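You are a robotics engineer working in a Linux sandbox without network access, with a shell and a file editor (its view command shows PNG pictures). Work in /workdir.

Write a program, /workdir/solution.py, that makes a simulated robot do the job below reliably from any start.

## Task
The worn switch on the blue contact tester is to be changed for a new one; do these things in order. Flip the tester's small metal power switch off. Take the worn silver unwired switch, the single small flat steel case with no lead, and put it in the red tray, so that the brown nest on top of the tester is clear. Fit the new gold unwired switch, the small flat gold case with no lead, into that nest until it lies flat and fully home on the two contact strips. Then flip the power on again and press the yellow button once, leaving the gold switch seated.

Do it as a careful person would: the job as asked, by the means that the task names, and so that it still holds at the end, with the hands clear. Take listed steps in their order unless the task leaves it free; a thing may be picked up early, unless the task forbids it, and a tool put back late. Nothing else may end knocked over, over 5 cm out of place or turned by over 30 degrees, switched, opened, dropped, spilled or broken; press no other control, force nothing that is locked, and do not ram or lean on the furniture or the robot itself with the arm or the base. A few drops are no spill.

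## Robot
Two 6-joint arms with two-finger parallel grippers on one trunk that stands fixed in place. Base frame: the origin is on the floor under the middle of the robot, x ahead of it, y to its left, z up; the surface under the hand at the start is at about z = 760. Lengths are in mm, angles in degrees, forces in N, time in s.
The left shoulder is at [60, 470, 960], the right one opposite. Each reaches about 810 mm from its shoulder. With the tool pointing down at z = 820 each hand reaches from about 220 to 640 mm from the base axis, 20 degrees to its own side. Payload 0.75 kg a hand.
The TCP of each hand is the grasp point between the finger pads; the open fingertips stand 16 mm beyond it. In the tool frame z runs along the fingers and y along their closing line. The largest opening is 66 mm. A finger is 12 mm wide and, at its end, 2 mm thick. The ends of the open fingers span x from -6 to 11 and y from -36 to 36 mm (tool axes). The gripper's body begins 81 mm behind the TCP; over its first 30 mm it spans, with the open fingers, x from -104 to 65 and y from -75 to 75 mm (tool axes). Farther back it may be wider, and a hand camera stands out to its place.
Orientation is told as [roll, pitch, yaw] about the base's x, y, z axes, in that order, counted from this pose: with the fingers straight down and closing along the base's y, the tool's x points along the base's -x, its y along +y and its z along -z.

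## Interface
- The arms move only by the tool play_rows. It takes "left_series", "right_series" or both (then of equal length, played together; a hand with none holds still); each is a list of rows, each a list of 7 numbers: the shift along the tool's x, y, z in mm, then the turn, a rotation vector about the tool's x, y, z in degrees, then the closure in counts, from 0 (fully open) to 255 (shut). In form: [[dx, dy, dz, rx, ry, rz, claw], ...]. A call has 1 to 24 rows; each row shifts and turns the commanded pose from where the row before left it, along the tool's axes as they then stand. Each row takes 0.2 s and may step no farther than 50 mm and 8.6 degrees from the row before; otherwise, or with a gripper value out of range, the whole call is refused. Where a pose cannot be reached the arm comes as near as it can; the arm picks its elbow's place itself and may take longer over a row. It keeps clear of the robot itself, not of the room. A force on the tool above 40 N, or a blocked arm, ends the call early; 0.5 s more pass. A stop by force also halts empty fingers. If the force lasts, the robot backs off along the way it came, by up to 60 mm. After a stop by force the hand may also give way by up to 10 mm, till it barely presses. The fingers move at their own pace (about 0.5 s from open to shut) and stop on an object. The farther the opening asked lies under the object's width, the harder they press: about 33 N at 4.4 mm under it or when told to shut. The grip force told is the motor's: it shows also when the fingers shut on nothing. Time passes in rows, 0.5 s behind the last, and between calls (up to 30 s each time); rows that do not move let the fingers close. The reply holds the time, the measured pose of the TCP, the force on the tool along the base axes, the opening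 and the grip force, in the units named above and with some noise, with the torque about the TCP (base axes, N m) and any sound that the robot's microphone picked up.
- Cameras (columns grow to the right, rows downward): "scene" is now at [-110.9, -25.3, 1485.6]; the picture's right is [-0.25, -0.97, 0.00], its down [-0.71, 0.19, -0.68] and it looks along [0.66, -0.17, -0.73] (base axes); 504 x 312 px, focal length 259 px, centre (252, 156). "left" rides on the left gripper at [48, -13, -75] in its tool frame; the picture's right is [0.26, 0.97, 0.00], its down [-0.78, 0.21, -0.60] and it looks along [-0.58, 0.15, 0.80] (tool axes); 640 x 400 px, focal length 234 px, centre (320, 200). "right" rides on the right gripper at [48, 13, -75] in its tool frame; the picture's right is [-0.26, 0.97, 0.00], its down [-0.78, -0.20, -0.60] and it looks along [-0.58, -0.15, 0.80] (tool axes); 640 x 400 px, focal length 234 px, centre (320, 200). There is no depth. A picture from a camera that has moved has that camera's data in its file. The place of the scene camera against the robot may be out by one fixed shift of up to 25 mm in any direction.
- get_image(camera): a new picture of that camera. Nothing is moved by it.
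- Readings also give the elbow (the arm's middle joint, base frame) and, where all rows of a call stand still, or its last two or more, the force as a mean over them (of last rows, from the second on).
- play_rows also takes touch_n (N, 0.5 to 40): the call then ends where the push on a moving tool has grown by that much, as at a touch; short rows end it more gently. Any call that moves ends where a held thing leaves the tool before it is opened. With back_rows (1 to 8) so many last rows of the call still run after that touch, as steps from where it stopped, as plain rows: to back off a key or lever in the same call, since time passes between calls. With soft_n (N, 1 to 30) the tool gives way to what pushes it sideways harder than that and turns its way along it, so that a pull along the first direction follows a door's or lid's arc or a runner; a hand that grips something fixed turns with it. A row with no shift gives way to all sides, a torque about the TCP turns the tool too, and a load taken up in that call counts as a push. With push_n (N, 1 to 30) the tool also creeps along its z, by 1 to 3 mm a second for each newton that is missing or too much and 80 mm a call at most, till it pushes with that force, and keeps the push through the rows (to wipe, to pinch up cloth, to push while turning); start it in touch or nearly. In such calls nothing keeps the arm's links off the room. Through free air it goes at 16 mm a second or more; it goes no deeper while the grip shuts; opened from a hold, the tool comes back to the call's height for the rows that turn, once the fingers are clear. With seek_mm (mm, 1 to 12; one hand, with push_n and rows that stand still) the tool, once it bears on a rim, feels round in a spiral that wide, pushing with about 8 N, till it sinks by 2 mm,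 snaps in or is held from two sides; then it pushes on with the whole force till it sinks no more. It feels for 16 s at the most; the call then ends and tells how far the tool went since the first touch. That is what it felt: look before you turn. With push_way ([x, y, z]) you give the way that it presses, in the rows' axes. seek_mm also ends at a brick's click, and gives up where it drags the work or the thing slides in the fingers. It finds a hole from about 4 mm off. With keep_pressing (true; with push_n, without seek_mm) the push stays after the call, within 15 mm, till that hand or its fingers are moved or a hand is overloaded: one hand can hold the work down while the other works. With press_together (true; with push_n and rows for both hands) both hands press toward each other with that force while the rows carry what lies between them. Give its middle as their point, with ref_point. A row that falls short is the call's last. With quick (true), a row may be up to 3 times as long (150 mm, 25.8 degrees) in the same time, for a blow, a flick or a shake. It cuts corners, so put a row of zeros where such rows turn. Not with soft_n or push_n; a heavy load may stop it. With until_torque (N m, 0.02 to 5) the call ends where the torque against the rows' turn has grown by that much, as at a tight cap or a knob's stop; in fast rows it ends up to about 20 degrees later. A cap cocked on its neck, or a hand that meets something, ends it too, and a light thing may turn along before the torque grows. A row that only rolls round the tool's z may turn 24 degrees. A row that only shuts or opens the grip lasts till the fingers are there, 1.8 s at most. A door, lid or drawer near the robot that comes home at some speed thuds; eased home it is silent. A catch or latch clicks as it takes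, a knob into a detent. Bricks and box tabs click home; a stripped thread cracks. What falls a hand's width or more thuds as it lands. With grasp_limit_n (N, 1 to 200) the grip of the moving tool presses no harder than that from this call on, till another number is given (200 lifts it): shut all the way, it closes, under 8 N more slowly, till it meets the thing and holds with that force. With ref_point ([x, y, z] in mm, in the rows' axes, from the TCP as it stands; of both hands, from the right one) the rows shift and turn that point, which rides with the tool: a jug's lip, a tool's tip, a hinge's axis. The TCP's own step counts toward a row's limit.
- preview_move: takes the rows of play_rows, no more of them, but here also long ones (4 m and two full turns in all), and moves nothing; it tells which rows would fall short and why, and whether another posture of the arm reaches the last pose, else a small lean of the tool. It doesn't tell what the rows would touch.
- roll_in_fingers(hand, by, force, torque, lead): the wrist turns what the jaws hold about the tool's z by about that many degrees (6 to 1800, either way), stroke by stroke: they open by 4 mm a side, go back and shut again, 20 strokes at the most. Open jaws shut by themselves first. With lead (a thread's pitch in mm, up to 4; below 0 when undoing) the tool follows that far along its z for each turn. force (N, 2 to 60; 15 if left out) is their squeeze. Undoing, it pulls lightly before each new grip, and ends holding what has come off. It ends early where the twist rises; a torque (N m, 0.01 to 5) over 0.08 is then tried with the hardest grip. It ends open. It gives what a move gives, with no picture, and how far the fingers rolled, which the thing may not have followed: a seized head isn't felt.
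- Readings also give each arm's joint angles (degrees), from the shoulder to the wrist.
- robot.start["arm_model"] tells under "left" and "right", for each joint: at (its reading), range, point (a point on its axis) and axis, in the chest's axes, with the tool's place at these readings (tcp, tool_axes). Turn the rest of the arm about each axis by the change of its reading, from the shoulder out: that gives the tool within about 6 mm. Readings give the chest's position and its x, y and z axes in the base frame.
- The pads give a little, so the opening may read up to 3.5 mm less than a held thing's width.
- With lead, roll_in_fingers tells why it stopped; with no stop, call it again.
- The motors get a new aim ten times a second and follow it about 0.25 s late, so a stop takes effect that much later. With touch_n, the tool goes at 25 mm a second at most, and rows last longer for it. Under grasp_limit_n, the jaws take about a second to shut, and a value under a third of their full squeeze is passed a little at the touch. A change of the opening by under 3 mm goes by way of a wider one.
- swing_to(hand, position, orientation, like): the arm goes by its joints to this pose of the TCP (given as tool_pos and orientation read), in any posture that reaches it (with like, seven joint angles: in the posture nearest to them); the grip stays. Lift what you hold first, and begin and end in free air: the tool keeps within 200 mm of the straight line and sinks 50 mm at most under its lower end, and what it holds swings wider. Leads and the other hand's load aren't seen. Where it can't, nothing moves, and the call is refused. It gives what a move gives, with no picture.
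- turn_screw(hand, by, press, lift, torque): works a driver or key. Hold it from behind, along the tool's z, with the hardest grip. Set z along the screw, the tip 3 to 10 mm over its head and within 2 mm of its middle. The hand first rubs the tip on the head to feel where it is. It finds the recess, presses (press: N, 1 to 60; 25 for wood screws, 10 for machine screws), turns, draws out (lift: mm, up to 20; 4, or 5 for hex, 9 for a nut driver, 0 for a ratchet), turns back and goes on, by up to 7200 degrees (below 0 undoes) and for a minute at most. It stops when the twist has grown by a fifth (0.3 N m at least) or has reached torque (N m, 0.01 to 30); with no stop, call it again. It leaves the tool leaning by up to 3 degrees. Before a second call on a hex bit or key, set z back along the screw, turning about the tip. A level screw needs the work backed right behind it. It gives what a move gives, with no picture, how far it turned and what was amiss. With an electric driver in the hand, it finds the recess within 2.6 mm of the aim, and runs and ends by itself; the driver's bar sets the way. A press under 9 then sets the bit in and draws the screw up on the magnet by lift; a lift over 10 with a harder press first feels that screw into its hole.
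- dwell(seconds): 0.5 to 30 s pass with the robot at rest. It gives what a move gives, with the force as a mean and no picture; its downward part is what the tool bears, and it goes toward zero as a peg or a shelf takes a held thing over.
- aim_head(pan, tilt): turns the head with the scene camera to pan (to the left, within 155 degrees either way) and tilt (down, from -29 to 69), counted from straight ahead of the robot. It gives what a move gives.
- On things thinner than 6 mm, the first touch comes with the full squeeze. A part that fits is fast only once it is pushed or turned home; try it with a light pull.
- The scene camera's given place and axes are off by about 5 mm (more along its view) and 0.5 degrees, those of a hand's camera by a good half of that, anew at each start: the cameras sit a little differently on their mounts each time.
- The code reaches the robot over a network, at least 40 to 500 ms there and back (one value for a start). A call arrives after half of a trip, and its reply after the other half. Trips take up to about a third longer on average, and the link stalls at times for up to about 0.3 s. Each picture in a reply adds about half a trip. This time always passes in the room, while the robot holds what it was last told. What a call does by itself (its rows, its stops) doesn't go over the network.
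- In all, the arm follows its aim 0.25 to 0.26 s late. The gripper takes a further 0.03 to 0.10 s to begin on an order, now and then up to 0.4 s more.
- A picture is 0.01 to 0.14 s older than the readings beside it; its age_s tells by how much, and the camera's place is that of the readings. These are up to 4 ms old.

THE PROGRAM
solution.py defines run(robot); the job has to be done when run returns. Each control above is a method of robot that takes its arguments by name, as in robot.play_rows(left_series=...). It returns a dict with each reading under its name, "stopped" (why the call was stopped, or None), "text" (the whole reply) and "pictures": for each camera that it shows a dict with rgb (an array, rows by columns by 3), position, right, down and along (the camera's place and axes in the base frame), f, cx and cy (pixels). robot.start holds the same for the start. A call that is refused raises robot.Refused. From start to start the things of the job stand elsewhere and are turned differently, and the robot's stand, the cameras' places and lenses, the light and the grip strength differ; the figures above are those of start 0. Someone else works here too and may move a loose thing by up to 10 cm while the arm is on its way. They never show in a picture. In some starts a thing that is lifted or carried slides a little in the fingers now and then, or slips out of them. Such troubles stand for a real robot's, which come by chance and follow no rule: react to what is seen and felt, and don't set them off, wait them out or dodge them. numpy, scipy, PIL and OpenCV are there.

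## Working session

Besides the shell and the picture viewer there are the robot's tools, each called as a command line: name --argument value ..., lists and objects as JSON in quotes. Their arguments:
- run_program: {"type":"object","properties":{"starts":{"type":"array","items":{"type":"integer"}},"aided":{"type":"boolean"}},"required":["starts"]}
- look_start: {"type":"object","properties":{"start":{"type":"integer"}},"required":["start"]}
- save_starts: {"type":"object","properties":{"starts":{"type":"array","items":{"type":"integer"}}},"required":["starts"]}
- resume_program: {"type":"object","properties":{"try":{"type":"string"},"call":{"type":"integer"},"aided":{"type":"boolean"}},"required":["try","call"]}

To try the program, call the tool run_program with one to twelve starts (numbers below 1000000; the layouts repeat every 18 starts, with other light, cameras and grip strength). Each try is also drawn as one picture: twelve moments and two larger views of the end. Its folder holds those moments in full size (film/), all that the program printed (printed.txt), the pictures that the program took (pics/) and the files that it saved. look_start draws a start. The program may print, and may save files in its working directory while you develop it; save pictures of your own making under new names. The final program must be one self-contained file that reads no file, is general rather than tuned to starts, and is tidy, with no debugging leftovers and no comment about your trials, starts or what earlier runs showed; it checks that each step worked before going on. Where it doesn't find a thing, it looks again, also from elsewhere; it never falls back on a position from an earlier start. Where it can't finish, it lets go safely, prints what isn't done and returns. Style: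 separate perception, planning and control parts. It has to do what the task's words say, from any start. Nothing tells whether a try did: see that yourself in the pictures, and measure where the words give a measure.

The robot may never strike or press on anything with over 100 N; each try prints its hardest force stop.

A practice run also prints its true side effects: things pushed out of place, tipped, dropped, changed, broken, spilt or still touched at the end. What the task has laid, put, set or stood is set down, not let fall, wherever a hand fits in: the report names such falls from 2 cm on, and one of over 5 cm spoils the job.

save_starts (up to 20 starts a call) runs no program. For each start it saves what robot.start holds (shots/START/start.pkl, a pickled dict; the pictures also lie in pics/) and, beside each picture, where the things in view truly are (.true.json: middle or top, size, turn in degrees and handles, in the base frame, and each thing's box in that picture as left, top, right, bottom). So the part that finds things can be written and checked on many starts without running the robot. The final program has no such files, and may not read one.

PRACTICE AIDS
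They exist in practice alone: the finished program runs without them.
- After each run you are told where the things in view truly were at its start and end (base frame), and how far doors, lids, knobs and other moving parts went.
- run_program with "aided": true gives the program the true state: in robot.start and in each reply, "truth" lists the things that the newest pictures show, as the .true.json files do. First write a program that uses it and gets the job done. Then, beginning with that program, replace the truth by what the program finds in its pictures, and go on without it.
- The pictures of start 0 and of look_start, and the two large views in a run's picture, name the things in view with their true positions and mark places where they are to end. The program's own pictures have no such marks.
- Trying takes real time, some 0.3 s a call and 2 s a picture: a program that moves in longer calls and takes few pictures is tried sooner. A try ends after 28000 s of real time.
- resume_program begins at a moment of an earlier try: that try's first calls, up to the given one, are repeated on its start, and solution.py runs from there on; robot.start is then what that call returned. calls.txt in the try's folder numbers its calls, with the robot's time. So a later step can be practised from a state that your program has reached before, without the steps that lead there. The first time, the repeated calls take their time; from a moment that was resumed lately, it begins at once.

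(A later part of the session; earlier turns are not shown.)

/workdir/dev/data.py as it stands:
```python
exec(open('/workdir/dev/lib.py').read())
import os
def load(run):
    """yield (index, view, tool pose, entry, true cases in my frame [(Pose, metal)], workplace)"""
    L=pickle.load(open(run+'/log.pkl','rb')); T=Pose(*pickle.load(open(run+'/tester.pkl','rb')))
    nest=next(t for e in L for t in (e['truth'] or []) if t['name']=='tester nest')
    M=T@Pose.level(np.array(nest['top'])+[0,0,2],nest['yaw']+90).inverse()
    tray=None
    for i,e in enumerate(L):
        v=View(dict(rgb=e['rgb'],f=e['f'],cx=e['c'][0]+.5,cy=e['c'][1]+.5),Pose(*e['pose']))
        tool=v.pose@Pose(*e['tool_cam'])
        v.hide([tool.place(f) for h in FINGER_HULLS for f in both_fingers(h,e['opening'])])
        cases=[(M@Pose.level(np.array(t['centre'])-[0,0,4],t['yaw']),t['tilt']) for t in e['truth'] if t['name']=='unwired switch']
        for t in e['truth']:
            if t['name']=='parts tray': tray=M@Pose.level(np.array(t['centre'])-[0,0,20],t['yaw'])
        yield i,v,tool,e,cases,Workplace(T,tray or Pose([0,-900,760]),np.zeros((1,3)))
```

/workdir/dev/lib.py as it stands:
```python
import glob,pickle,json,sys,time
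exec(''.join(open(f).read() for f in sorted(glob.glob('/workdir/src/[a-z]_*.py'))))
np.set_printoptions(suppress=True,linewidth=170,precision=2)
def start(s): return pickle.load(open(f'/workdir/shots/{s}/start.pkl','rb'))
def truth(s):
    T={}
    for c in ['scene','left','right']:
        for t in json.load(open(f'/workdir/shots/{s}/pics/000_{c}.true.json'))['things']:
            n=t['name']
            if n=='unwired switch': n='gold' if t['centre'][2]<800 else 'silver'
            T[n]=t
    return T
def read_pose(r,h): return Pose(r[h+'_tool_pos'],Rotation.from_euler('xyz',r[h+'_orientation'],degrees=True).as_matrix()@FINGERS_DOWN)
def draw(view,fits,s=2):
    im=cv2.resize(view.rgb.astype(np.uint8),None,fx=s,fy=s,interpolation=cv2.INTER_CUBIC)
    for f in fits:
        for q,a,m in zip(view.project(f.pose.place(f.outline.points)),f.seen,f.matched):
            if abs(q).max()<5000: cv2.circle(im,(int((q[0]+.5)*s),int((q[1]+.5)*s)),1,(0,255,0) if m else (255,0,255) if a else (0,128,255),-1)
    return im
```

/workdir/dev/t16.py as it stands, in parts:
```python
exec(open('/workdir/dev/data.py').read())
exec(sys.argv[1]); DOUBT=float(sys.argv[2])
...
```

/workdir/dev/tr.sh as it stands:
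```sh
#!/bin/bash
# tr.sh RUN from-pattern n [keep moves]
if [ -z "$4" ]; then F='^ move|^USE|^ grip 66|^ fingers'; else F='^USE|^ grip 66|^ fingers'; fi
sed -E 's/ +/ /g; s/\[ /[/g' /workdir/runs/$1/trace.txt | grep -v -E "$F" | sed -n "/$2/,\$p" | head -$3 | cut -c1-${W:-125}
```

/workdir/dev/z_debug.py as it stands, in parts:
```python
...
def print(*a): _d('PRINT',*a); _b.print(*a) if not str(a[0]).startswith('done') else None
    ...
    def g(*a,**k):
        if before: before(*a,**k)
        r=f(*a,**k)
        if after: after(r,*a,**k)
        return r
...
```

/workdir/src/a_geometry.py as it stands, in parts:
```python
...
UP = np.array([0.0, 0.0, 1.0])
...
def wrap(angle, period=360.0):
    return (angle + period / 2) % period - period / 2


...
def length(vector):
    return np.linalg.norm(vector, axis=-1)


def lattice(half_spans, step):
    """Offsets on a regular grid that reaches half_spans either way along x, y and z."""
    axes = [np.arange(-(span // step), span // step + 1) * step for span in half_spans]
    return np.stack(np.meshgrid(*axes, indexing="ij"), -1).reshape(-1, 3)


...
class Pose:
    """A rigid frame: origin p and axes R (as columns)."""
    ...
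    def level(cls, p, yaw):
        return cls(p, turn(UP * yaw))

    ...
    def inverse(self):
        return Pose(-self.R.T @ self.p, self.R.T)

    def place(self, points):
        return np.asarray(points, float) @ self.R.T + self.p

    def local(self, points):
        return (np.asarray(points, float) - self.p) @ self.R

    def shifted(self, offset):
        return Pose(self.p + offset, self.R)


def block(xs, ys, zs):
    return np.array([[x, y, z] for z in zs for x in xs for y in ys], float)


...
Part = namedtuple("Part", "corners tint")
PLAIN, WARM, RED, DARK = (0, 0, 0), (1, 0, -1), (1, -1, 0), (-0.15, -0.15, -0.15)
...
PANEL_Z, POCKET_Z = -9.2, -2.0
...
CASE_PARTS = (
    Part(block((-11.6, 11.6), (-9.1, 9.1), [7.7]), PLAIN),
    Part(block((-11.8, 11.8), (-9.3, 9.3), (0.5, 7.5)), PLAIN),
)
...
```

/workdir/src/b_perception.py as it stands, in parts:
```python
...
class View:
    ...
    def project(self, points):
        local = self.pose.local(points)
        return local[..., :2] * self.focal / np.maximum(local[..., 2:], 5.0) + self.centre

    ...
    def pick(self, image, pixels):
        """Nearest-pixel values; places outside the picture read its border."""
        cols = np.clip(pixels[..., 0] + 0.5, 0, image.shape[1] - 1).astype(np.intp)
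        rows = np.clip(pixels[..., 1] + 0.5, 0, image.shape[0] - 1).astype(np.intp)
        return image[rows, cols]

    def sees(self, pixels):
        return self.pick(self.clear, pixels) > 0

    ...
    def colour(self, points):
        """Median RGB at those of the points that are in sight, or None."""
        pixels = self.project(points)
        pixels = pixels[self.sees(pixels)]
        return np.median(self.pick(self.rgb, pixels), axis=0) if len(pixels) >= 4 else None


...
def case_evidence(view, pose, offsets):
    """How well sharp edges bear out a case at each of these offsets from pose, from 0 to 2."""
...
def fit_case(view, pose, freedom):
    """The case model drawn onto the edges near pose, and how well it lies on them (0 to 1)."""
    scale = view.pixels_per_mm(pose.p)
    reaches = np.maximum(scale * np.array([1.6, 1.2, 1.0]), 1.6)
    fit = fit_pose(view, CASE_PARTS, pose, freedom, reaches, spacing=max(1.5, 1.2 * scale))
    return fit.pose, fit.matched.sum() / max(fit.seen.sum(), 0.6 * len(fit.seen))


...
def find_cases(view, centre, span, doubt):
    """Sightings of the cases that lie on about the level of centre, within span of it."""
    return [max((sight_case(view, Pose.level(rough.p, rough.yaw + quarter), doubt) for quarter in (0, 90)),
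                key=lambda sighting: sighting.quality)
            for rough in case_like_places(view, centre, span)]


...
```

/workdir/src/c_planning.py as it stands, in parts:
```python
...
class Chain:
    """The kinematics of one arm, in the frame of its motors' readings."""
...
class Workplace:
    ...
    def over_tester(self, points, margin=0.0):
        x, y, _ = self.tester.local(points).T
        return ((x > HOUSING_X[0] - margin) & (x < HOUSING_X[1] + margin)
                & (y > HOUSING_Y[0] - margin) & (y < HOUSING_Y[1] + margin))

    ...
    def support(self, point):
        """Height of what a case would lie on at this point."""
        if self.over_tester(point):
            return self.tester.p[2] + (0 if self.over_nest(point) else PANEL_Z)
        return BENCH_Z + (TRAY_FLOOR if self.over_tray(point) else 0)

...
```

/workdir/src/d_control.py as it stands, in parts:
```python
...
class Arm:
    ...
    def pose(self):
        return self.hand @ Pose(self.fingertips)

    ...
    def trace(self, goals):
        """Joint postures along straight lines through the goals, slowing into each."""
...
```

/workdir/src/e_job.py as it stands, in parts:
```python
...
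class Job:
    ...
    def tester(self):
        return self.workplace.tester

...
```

run_program --starts '[1]' --aided true

```text
start 1: the program ran to its end; ended at 50 s after 273 calls; force stops 0; side effects: none; picture: runs/016_start1/film.png
truly, at the start (base frame, mm): unwired switch middle [500.0, 15.0, 836.0], turned -90.0 degrees; red parts tray top [320.0, -220.0, 763.0], turned -90.0 degrees; unwired switch middle [340.0, 0.0, 764.0], turned -90.0 degrees; tester nest top [500.0, 32.0, 830.0], turned -90.0 degrees; test button middle [497.0, -40.0, 827.0], slid to -0.0 (shut 0.0, open 4.0); parts tray middle [320.0, -220.0, 780.0], turned -90.0 degrees; wired switch middle [314.0, 349.0, 843.0], turned -47.0 degrees; heat dial middle [514.0, -331.0, 845.0], turned to 0.0 degrees (shut 0.0, open 180.0); switch bunch middle [473.0, 330.0, 789.0], turned -90.0 degrees; switch bunch middle [536.0, 282.0, 805.0], turned -90.0 degrees; white sleeve bunch middle [475.0, 358.0, 822.0], turned -87.0 degrees; wired switch middle [327.0, 400.0, 805.0], turned -159.0 degrees; wired switch middle [346.0, 444.0, 858.0], turned -72.0 degrees; switch bunch middle [463.0, 409.0, 821.0], turned -90.0 degrees; white sleeve bunch middle [540.0, 329.0, 828.0], turned -91.0 degrees
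truly, at the end (base frame, mm): unwired switch middle [500.0, 15.0, 836.0], turned -90.0 degrees; red parts tray top [320.0, -220.0, 763.0], turned -90.0 degrees; unwired switch middle [340.0, 0.0, 764.0], turned -90.0 degrees; tester nest top [500.0, 32.0, 830.0], turned -90.0 degrees; test button middle [497.0, -40.0, 827.0], slid to -0.0 (shut 0.0, open 4.0); wired switch middle [314.0, 349.0, 843.0], turned -47.0 degrees; switch bunch middle [473.0, 330.0, 789.0], turned -90.0 degrees; switch bunch middle [536.0, 282.0, 805.0], turned -90.0 degrees; white sleeve bunch middle [475.0, 358.0, 822.0], turned -87.0 degrees; wired switch middle [327.0, 400.0, 805.0], turned -159.0 degrees; switch bunch middle [463.0, 409.0, 821.0], turned -90.0 degrees; white sleeve bunch middle [540.0, 329.0, 828.0], turned -91.0 degrees; wired switch middle [346.0, 444.0, 858.0], turned -72.0 degrees; cooling fan switch middle [510.0, -386.0, 852.0], turned to -18.0 degrees (shut -18.0, open 18.0); parts tray middle [320.0, -220.0, 780.0], turned -90.0 degrees; heat dial middle [514.0, -331.0, 845.0], turned to 0.0 degrees (shut 0.0, open 180.0)
truly, parts that move: test button slides from 0 (shut) to 4 (open) mm: -0 at the start, -0 to -0 on the way, -0 at the end; heat dial turns from 0 (shut) to 180 (open) degrees: 0 at the start, 0 to 0 on the way, 0 at the end; cooling fan switch turns from -18 (shut) to 18 (open) degrees: -18 at the start, -18 to -18 on the way, -18 at the end
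left hand would fall short: row 2 (row 2: the arm would meet the robot's body; short by 70.0 mm and 0.0 degrees; no clear posture reaches the last pose from here)
every row is in reach
```

```bash
cd /workdir; python3 - <<'E'
exec(open('/workdir/dev/lib.py').read())
R=pickle.load(open('runs/016_start1/R.pkl','rb')); k=0
s=start(1); ch=Chain(s,'left'); print('wrist in tool',ch.wrist)
import re,collections
print(collections.Counter(re.sub(r'[\d.]+','#',t)[40:90] for _,_,t in R).most_common(4))
for y in (0,200):
  for h in (-90,-45,0,45,90):
    line=[]
    for l in (0,16,32):
        rr=R[k:k+9]; k+=9
        ok=['in reach' in t for _,_,t in rr]
        j=max([i for i,o in enumerate(ok) if not o and 'body' in rr[i][2]],default=-1)+1
        P=Pose(*rr[min(j,8)][:2]); line.append(''.join('.' if o else 'B' if 'body' in r[2] else 'x' for o,r in zip(ok,rr))+f' wr{P.place(ch.wrist)[[0,2]].round()} cam{P.place([48,-13,-75])[[0,2]].round()}')
    print(y,h,' | '.join(line))
E
```

```text
wrist in tool [  -0.02   -0.02 -199.72]
[('', 161), (": the arm would meet the robot's body; short by # ", 99), ('w #: joint #, # at its end (# is at the shoulder);', 4), (": the arm can't take that pose from this posture; ", 3)]
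0 -90 BBB...... wr[240. 976.] cam[227. 851.] | BBB...... wr[240. 970.] cam[227. 836.] | BBB...... wr[240. 947.] cam[227. 816.]
0 -45 BBB...... wr[242. 976.] cam[199. 851.] | BBBB..... wr[220. 970.] cam[202. 836.] | BBBBB.... wr[201. 947.] cam[210. 816.]
0 0 B........ wr[203. 976.] cam[155. 851.] | BB....... wr[163. 970.] cam[152. 836.] | BBBBB.... wr[168. 947.] cam[194. 816.]
0 45 BBB...... wr[242. 976.] cam[217. 851.] | BBBB..... wr[220. 970.] cam[221. 836.] | BBBB..... wr[181. 947.] cam[208. 816.]
0 90 BBB...... wr[240. 976.] cam[253. 851.] | BBB...... wr[240. 970.] cam[253. 836.] | BBxxxxxxx wr[220. 947.] cam[233. 816.]
200 -90 BBB...... wr[240. 976.] cam[227. 851.] | BBB...... wr[240. 970.] cam[227. 836.] | BBB...... wr[240. 947.] cam[227. 816.]
200 -45 BBB...... wr[242. 976.] cam[199. 851.] | BBBB..... wr[220. 970.] cam[202. 836.] | BBBBB.xxx wr[201. 947.] cam[210. 816.]
200 0 B........ wr[203. 976.] cam[155. 851.] | BBBB..... wr[203. 970.] cam[192. 836.] | BBBBB.... wr[168. 947.] cam[194. 816.]
200 45 BBB...... wr[242. 976.] cam[217. 851.] | BBBB..... wr[220. 970.] cam[221. 836.] | BBBB..... wr[181. 947.] cam[208. 816.]
200 90 BBB...... wr[240. 976.] cam[253. 851.] | BBB...... wr[240. 970.] cam[253. 836.] | BBB...... wr[240. 947.] cam[253. 816.]
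```

```bash
cd /workdir; grep -E 'PLAN|seated|PRINT|LOCATE ' runs/015_start1/trace.txt | sed -E 's/ +/ /g' | grep -v LOCATE | cut -c1-90 | head -24; W=130 dev/tr.sh 015_start1 '^SEAT' 19 m;  for s in 0 4 5 8; do grep -E 'seated' runs/015_start$s/trace.txt| sed -E 's/ +/ /g' ; done
```

```text
PRINT done: find the tester
PRINT done: switch the power off
PLAN 66 ('right', 85, 32) direct
PRINT done: put the silver switch in the red tray
PLAN 53 ('left', -4, 32) direct
 seated [-0.3 -0.1 -2. ] y89.7 t4.7 share 0.98 room 2.7 warm 0.60
PLAN 53 ('left', -4, 32) direct
 seated [ 2.8 -0.4 -2. ] y89.7 t3.6 share 0.87 room 0.1 warm 0.60
PLAN 54 ('left', -5, 32) direct
 seated [ 5.6 -0.8 -1.9] y90.2 t8.7 share 0.83 room -2.6 warm 0.60
PLAN 53 ('left', -5, 32) direct
 seated [ 2.8 -0.6 -2. ] y89.4 t3.8 share 0.92 room 0.1 warm 0.59
PLAN 54 ('left', -5, 32) direct
 seated [ 2.9 -1.6 -2. ] y87.4 t4.1 share 0.91 room -0.5 warm 0.59
PLAN 53 ('left', -6, 32) direct
PRINT gold switch: the case has been turned; looking again
 seated [ 2.6 -1.6 -2. ] y87.7 t3.1 share 0.90 room -0.1 warm 0.59
PLAN 76 ('left', -97, 32) direct
 seated [ 0.2 -0.9 -2. ] y89.8 t4.5 share 0.98 room 2.0 warm 0.61
PLAN 68 ('left', -93, 32) direct
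 seated [-0.5 -1. -2. ] y90.0 t4.6 share 0.98 room 2.0 warm 0.59
PLAN 69 ('left', -94, 32) direct
 seated [ 1.4 -3.4 -1.9] y91.1 t4.0 share 0.87 room -0.5 warm 0.59
PLAN 72 ('left', -95, 32) direct
SEAT
 move t115.6 l tip[-1.5 -0.5 28.3] h-4 l31 w22.8 miss [-1.4 -0.3 0.7] 
 look#16 l tip[-2. -0.9 28. ] h-4 l31 w22.8
 correct [1.9 -6.6 0.9] [-0.1 -0.2 0.2]
 held [6.9 0. 22.3] -> [6. -0.4 22.4] [0. 0.3 -1.6] 1.05 [1.2 -7.8 21.9] y91.6 t1.6
 move t117.3 l tip[-0.9 1.9 8.8] h-3 l32 w22.8 miss [0.1 1.4 -1.8] 
 look#17 l tip[-1.3 1.8 8.6] h-3 l32 w22.8
 correct [0.4 -0.3 0.2] [0.1 -0.1 0.3]
 held [6. -0.4 22.4] -> [3.9 -0.6 22.2] [-0. -3.5 1.1] 0.64 [1.6 1.1 3. ] y90.8 t2.9
 move nudge t118.7 l tip[-0.8 1.5 8.9] h-3 l32 w22.8 miss [1.8 0.6 0.3]
 move nudge t119.5 l tip[-2.4 1.6 8.3] h-3 l32 w22.8 miss [0.2 0.8 -0.3]
 move t120.6 l tip[-1.2 -0.2 6.1] h-4 l32 w22.8 miss [1.1 -0.8 4.4] {'press': 7.0} [-1.4, 2.5, 0.8]
 touch True
 look#18 l tip[-1.9 -0.1 5.8] h-4 l32 w22.8
 correct [-0. 0. -0.1] [0.1 0. 0. ]
 held [3.9 -0.6 22.2] -> [5.4 -0.8 22.2] [-0. -0.8 0.8] 0.88 [-0.6 -0.8 -0.7] y89.1 t4.4
LET_GO
 grip 33 l tip[-1.5 0.6 4.6] h-4 l32 w32.8
 move t123.8 l tip[-18.2 0.8 41.1] h-4 l32 w32.8 miss [-1.3 0. -1.9] 
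 seated [ 1.3 -1.5 -2. ] y89.2 t3.8 share 0.94 room 1.4 warm 0.55
 seated [ 2.8 -0.4 -1.9] y90.0 t4.6 share 0.94 room 0.2 warm 0.57
 seated [ 1.2 1.1 -1.9] y89.9 t4.3 share 0.85 room 1.8 warm 0.58
 seated [ 2.2 -1.6 -1.9] y90.1 t5.1 share 0.90 room 0.8 warm 0.58
 seated [ 0. 1.4 -2. ] y90.0 t3.2 share 0.79 room 1.6 warm 0.57
 seated [ 0.5 -1.4 -2. ] y89.1 t2.0 share 0.71 room 1.4 warm 0.58
 seated [-0.3 1.4 -2. ] y86.7 t5.0 share 0.84 room 1.1 warm 0.50
 seated [ 2.5 0.6 -2. ] y90.3 t0.7 share 0.72 room 0.4 warm 0.50
```

```bash
cd /workdir; cat > dev/t22.py <<'E'
exec(open('/workdir/dev/data.py').read())
import re
def flat_fit(view,tester):
    offsets=lattice((7,7,0),0.5)@tester.R.T; best=[]
    for yaw in range(78,103,3):
        p=tester@Pose.level(POCKET_Z*UP,yaw); sc=case_evidence(view,p,offsets); best.append((sc.max(),p.shifted(offsets[sc.argmax()])))
    sc,p=max(best,key=lambda b:b[0]); q,share=fit_case(view,p,[2,2,0,0,0,4])
    return tester.inverse()@p,tester.inverse()@q,sc,share
E1=[];E2=[]
for run in sys.argv[1:]:
    tr=open(run+'/trace.txt').read().split(' look#')[1:]
    for i,v,tool,e,cases,W in load(run):
        if not cases: continue
        p,tilt=min(cases,key=lambda c:length(c[0].p-W.tester.p)); t=W.tester.inverse()@p
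        if ' seated ' in tr[i]:
            a,b,sc,share=flat_fit(v,W.tester); E1.append((a.p-t.p)[:2]); E2.append((b.p-t.p)[:2])
            print(run[9:],i,'true',t.p.round(),tilt,round(wrap(t.yaw-90,180)),'grid',a.p[:2],'fit',b.p[:2].round(1),round(b.yaw-90),f'{sc:.2f} {share:.2f}')
        elif ' held ' in tr[i] and 'LET_GO' in tr[i]: print('      held: true',t.p.round(),tilt,'est',re.sub(' +',' ',re.search(r'held.*\[([^\[]*)\] y',tr[i]).group(1)),'lean',round(tool.tilt))
print(np.mean(E1,0),np.std(E1,0),np.mean(E2,0),np.std(E2,0))
E
python3 dev/t22.py runs/015_start{0,1,4,5,8}
```

```text
      held: true [ 0. -1. -2.] 0 est  1.5 -1.5 -2.3 lean 16
start0 28 true [ 0. -1. -2.] 0 0 grid [ 1.  -1.5] fit [ 1.2 -1.4] -1 1.20 0.76
      held: true [-1.  0. -2.] 1 est -0.6 -0.8 -0.7 lean 32
start1 20 true [-1.  0. -2.] 0 0 grid [0.5 0. ] fit [ 0.  -0.1] 2 1.22 0.69
      held: true [ 2.  0. -2.] 0 est  1.4 -0. 0.8 lean 33
start1 27 true [ 2.  0. -2.] 0 -1 grid [ 2.5 -0.5] fit [ 3.1 -0.4] 0 1.25 0.72
      held: true [ 3.  0. -2.] 1 est  1.6 -0.4 0.5 lean 33
start1 34 true [ 3.  0. -2.] 0 -1 grid [ 5.5 -0.5] fit [ 6.2 -0.8] 0 1.18 0.73
      held: true [ 2.  0. -2.] 1 est  0.8 -0.4 0.8 lean 33
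start1 41 true [ 2.  0. -2.] 0 -1 grid [ 2.5 -0.5] fit [ 3.  -0.6] -1 1.25 0.78
      held: true [ 2. -2. -2.] 1 est  1. -1.4 1.  lean 32
start1 48 true [ 2. -1. -2.] 0 -2 grid [ 2.5 -1.5] fit [ 3.1 -1.5] -3 1.23 0.78
start1 52 true [ 2. -1. -2.] 0 -2 grid [ 2.5 -1.5] fit [ 2.8 -1.6] -1 1.18 0.79
      held: true [-1.  0. -2.] 0 est -0.8 1. 0.1 lean 32
start1 59 true [-1.  0. -2.] 0 0 grid [ 1.5 -0.5] fit [ 0.7 -0.8] 1 1.24 0.69
      held: true [-1. -1. -2.] 0 est -1.2 0.1 -0.1 lean 33
start1 66 true [-1. -1. -2.] 0 1 grid [-0.5 -1. ] fit [-0.2 -1. ] 1 1.21 0.75
      held: true [ 0. -3. -2.] 0 est  0.7 -1.4 0.1 lean 32
start1 73 true [ 1. -3. -2.] 0 0 grid [ 1.  -3.5] fit [ 1.7 -3.4] 1 1.20 0.81
      held: true [ 2. -0. -1.] 10 est  0.7 -0.1 -1.4 lean 18
start4 21 true [ 2. -0. -2.] 0 0 grid [ 2.5 -0.5] fit [ 2.8 -0.5] 0 1.16 0.82
      held: true [ 0.  2. -2.] 0 est -0.2 0.8 -0.2 lean 8
start4 28 true [ 0.  2. -2.] 0 0 grid [1. 1.] fit [1.2 1. ] 0 1.14 0.65
      held: true [ 1. -1. -2.] 0 est  0.5 -0.4 0.1 lean 9
start4 35 true [ 1. -1. -2.] 0 0 grid [ 2.  -1.5] fit [ 2.2 -1.7] 0 1.11 0.72
      held: true [-1.  2. -2.] 0 est -1.2 0.8 -0.3 lean 8
start4 42 true [-1.  2. -2.] 0 0 grid [0.  1.5] fit [-0.1  1.4] 0 1.15 0.67Traceback (most recent call last):
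  File "/workdir/dev/t22.py", line 18, in <module>
    elif ' held ' in tr[i] and 'LET_GO' in tr[i]: print('      held: true',t.p.round(),tilt,'est',re.sub(' +',' ',re.search(r'held.*\[([^\[]*)\] y',tr[i]).group(1)),'lean',round(tool.tilt))
                                                                                                                  ^^^^^^^^^^^^^^^^^^^^^^^^^^^^^^^^^^^^^^^^^^^^^^
AttributeError: 'NoneType' object has no attribute 'group'
```

```bash
cd /workdir; cat > dev/t23.py <<'E'
exec(open('/workdir/dev/data.py').read())
S=[]
for run in sys.argv[1:]:
    for i,v,tool,e,cases,W in load(run):
        for p,tilt in cases:
            t=W.tester.inverse()@p
            if abs(t.p[:2]).max()<25 and tilt<1 and e['opening']>40 and t.p[2]<1 and length(v.pose.p-p.p)<190 and v.sees(v.project(p.place(block((-12,12),(-9,9),[8])))).all(): S.append((v,p,W.tester,t.p[2]<-1))
print(len(S),sum(s[3] for s in S))
for top,ti,bi,lo,hi in [(7.7,.4,.2,.5,7.5),(8,.4,.2,.5,7.5),(8,.7,.2,.7,7.3),(8,.5,0,.5,7.5),(8.5,.5,.2,1,8),(8.5,.8,.3,1,8)]:
    CASE_PARTS=(Part(block((ti-12,12-ti),(ti-9.5,9.5-ti),[top]),PLAIN),Part(block((bi-12,12-bi),(bi-9.5,9.5-bi),(lo,hi)),PLAIN))
    E=[]
    for v,p,T,seated in S:
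        offsets=lattice((4,4,0),0.5); sc=case_evidence(v,p,offsets); g=p.shifted(offsets[sc.argmax()]); q,share=fit_case(v,g,[2,2,0,0,0,4])
        E.append([*((g.p-p.p)@T.R)[:2],*((q.p-p.p)@T.R)[:2],sc.max(),share,seated])
    E=np.array(E); m=E[:,6]>0
    print((top,ti,bi,lo,hi),'seated',np.median(E[m,:6],0),E[m,:4].std(0),'rim',np.median(E[~m,:6],0),E[~m,:4].std(0))
E
python3 dev/t23.py runs/015_start{0,1,4,5,6,8}
```

```text
83 59
(7.7, 0.4, 0.2, 0.5, 7.5) seated [ 0.66 -0.54  0.99 -0.44  1.15  0.75] [0.68 0.61 0.77 0.44] rim [0.31 0.01 0.61 0.14 1.16 0.75] [0.44 0.84 0.35 0.76]
(8, 0.4, 0.2, 0.5, 7.5) seated [ 0.56 -0.54  0.88 -0.44  1.15  0.76] [0.77 0.6  0.73 0.44] rim [0.03 0.24 0.48 0.18 1.13 0.74] [0.38 0.84 0.29 0.82]
(8, 0.7, 0.2, 0.7, 7.3) seated [ 0.9  -0.47  1.12 -0.39  1.08  0.65] [0.82 0.7  0.73 0.41] rim [0.5  0.23 0.73 0.18 1.09 0.65] [0.39 0.79 0.27 0.67]
(8, 0.5, 0, 0.5, 7.5) seated [ 0.56 -0.54  0.8  -0.43  1.14  0.75] [0.77 0.65 0.73 0.5 ] rim [0.47 0.02 0.5  0.04 1.1  0.72] [0.44 0.59 0.35 0.61]
(8.5, 0.5, 0.2, 1, 8) seated [ 0.45 -0.54  0.56 -0.5   1.13  0.74] [0.8  0.53 0.81 0.58] rim [ 0.    0.    0.16 -0.08  1.13  0.72] [0.44 0.79 0.32 0.86]
(8.5, 0.8, 0.3, 1, 8) seated [ 0.95 -0.44  0.82 -0.28  1.06  0.64] [0.87 0.62 0.89 0.5 ] rim [ 0.02  0.02  0.34 -0.1   1.1   0.69] [0.48 0.61 0.26 0.52]
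```

```bash
cd /workdir; python3 - <<'E'
s=open('src/a_geometry.py').read()
s=s.replace('''    Part(block((-11.6, 11.6), (-9.1, 9.1), [7.7]), PLAIN),
    Part(block((-11.8, 11.8), (-9.3, 9.3), (0.5, 7.5)), PLAIN),''','''    Part(block((-11.7, 11.7), (-9.2, 9.2), [8.0]), PLAIN),
    Part(block((-12.0, 12.0), (-9.5, 9.5), (0.5, 7.5)), PLAIN),''')
open('src/a_geometry.py','w').write(s)
E
cat > dev/t24.py <<'E'
exec(open('/workdir/dev/data.py').read())
rows=[]
for run in sys.argv[2:]:
    for i,v,tool,e,cases,W in load(run):
        for call in e['calls']:
            c,s=call[:2]; s=max(s,40); on=c[2]>800
            if not on and W.over_tester(c,-10): continue
            for x in find_cases(v,c,s,0 if on else 15):
                if abs(W.support(x.pose.p)-c[2])>4 or x.quality<1.35: continue
                d=min([(length((x.pose.p-p.p)[:2]),abs(wrap(x.pose.yaw-p.yaw,180)),abs(c[2]-p.p[2])) for p,_ in cases],default=(999,0,0))
                col=v.colour(x.pose.place(lattice((8,6,0),2.0)+8*UP)); near=d[0]<(6 if on else 35) and d[2]<5
                g=lattice((30,30,0),2.0); g=g[length(g)>19]; px=v.project(x.pose.place(g+4*UP)); px=px[v.sees(px)]
                rows.append((run[9:],i,near and d[1]<12,on,x.quality,col,np.median(length(v.pick(v.detail,px))),np.median(v.pick(v.rgb,px),0),W.tester.local(x.pose.p),x.pose.p[2]-c[2]))
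pickle.dump(rows,open(sys.argv[1],'wb'))
E
export OMP_NUM_THREADS=1; python3 dev/t24.py /tmp/r1.pkl runs/015_start{0,1} & python3 dev/t24.py /tmp/r2.pkl runs/015_start{4,5,6,8}; wait
cat > dev/t25.py <<'E'
import pickle,glob,numpy as np
np.set_printoptions(suppress=True,precision=2)
R=[r for f in glob.glob('/tmp/r?.pkl') for r in pickle.load(open(f,'rb'))]
lg=lambda c:(np.log((c[0]+8)/(c[2]+8)),np.log((c[0]+8)/(c[1]+8)))
T=[r for r in R if r[2]]
for name,sel in(('gold',[r for r in T if lg(r[5])[0]>.25]),('silver',[r for r in T if lg(r[5])[0]<=.25])):
    print(name,len(sel),'q',np.percentile([r[4] for r in sel],[0,5,50]),'warm',np.percentile([lg(r[5])[0] for r in sel],[0,50,100]),'red',np.percentile([lg(r[5])[1] for r in sel],[0,50,100]),'G',np.percentile([r[5][1] for r in sel],[0,50]),'ring bench',np.percentile([r[6] for r in sel if not r[3]],[50,100]),'dz',np.percentile([r[9] for r in sel if not r[3]],[0,10,90,100]))
for r in sorted([r for r in R if not r[2]],key=lambda r:-r[4])[:int(__import__('sys').argv[1])]: print(r[0],r[1],f'q{r[4]:.2f}',r[5],np.round(lg(r[5]),2),f'ring {r[6]:.3f}',r[8].round())
E
python3 dev/t25.py 20; cat > dev/t26.py <<'E'
exec(open('/workdir/dev/lib.py').read())
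for run in sorted(glob.glob('/workdir/runs/015_*')):
    fs=sorted(glob.glob(run+'/pics/*scene.json')); j=json.load(open([f for f in fs if 'true' not in f][-1]))
    print(run,len(fs),list(j)[:12]); break
E
python3 dev/t26.py; ls runs/015_start5/pics | head -5
```

```text
gold 83 q [1.57 1.72 1.98] warm [0.36 0.56 0.64] red [0.04 0.14 0.18] G [41. 95.] ring bench [0.01 0.02] dz [-17.53 -15.7    0.71   1.62]
silver 46 q [1.52 1.59 1.93] warm [-0.05  0.04  0.11] red [-0.06  0.    0.04] G [59.  94.5] ring bench [0.01 0.02] dz [-17.51  -5.57   0.89   2.02]
start5 11 q1.69 [48. 46. 34.] [0.29 0.04] ring 0.121 [ 69. 144. -82.]
start5 10 q1.69 [45. 10.  8.] [1.2  1.08] ring 0.068 [-151. -312.  -68.]
start5 11 q1.69 [31. 30. 27.] [0.11 0.03] ring 0.109 [ 41. 153. -67.]
start5 12 q1.66 [24. 23. 18.] [0.21 0.03] ring 0.172 [ 59. 167. -70.]
start5 13 q1.65 [247. 250. 249.] [-0.01 -0.01] ring 0.137 [ 14. 171. -72.]
start6 6 q1.65 [82. 85. 84.] [-0.02 -0.03] ring 0.138 [27.  8. -9.]
start5 11 q1.64 [228. 215. 190.] [0.18 0.06] ring 0.142 [ 21. 168. -73.]
start5 13 q1.63 [58. 60. 51.] [ 0.11 -0.03] ring 0.049 [ 61. 144. -73.]
start5 13 q1.62 [34. 32. 27.] [0.18 0.05] ring 0.091 [ 39. 156. -72.]
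start6 24 q1.60 [30. 13. 13.] [0.59 0.59] ring 0.025 [-175. -133.  -73.]
start5 11 q1.59 [31. 29. 24.] [0.2  0.05] ring 0.062 [ 11. 155. -72.]
start0 12 q1.59 [45. 32. 13.] [0.93 0.28] ring 0.024 [-1.  6. -0.]
start5 11 q1.57 [19. 15.  9.] [0.46 0.16] ring 0.199 [ 83. 198. -71.]
start5 13 q1.54 [21. 19. 14.] [0.28 0.07] ring 0.180 [ 61. 168. -73.]
start1 67 q1.51 [255. 255. 255.] [0. 0.] ring 0.039 [-1.  3. -0.]
start5 11 q1.51 [28. 26. 22.] [0.18 0.06] ring 0.180 [ 61. 170. -66.]
start5 12 q1.50 [14. 11.  5.] [0.53 0.15] ring 0.163 [ 77. 195. -75.]
start5 13 q1.49 [26. 23. 18.] [0.27 0.09] ring 0.052 [ 10. 152. -87.]
start5 13 q1.48 [189. 178. 148.] [0.23 0.06] ring 0.108 [ 39. 216. -71.]
start6 22 q1.48 [28. 12. 11.] [0.64 0.59] ring 0.027 [-175. -134.  -73.]
/workdir/runs/015_start0 2 ['position', 'right', 'down', 'along', 'f', 'cx', 'cy', 'age_s']
000_left.json
000_left.png
000_right.json
000_right.png
000_scene.json
```

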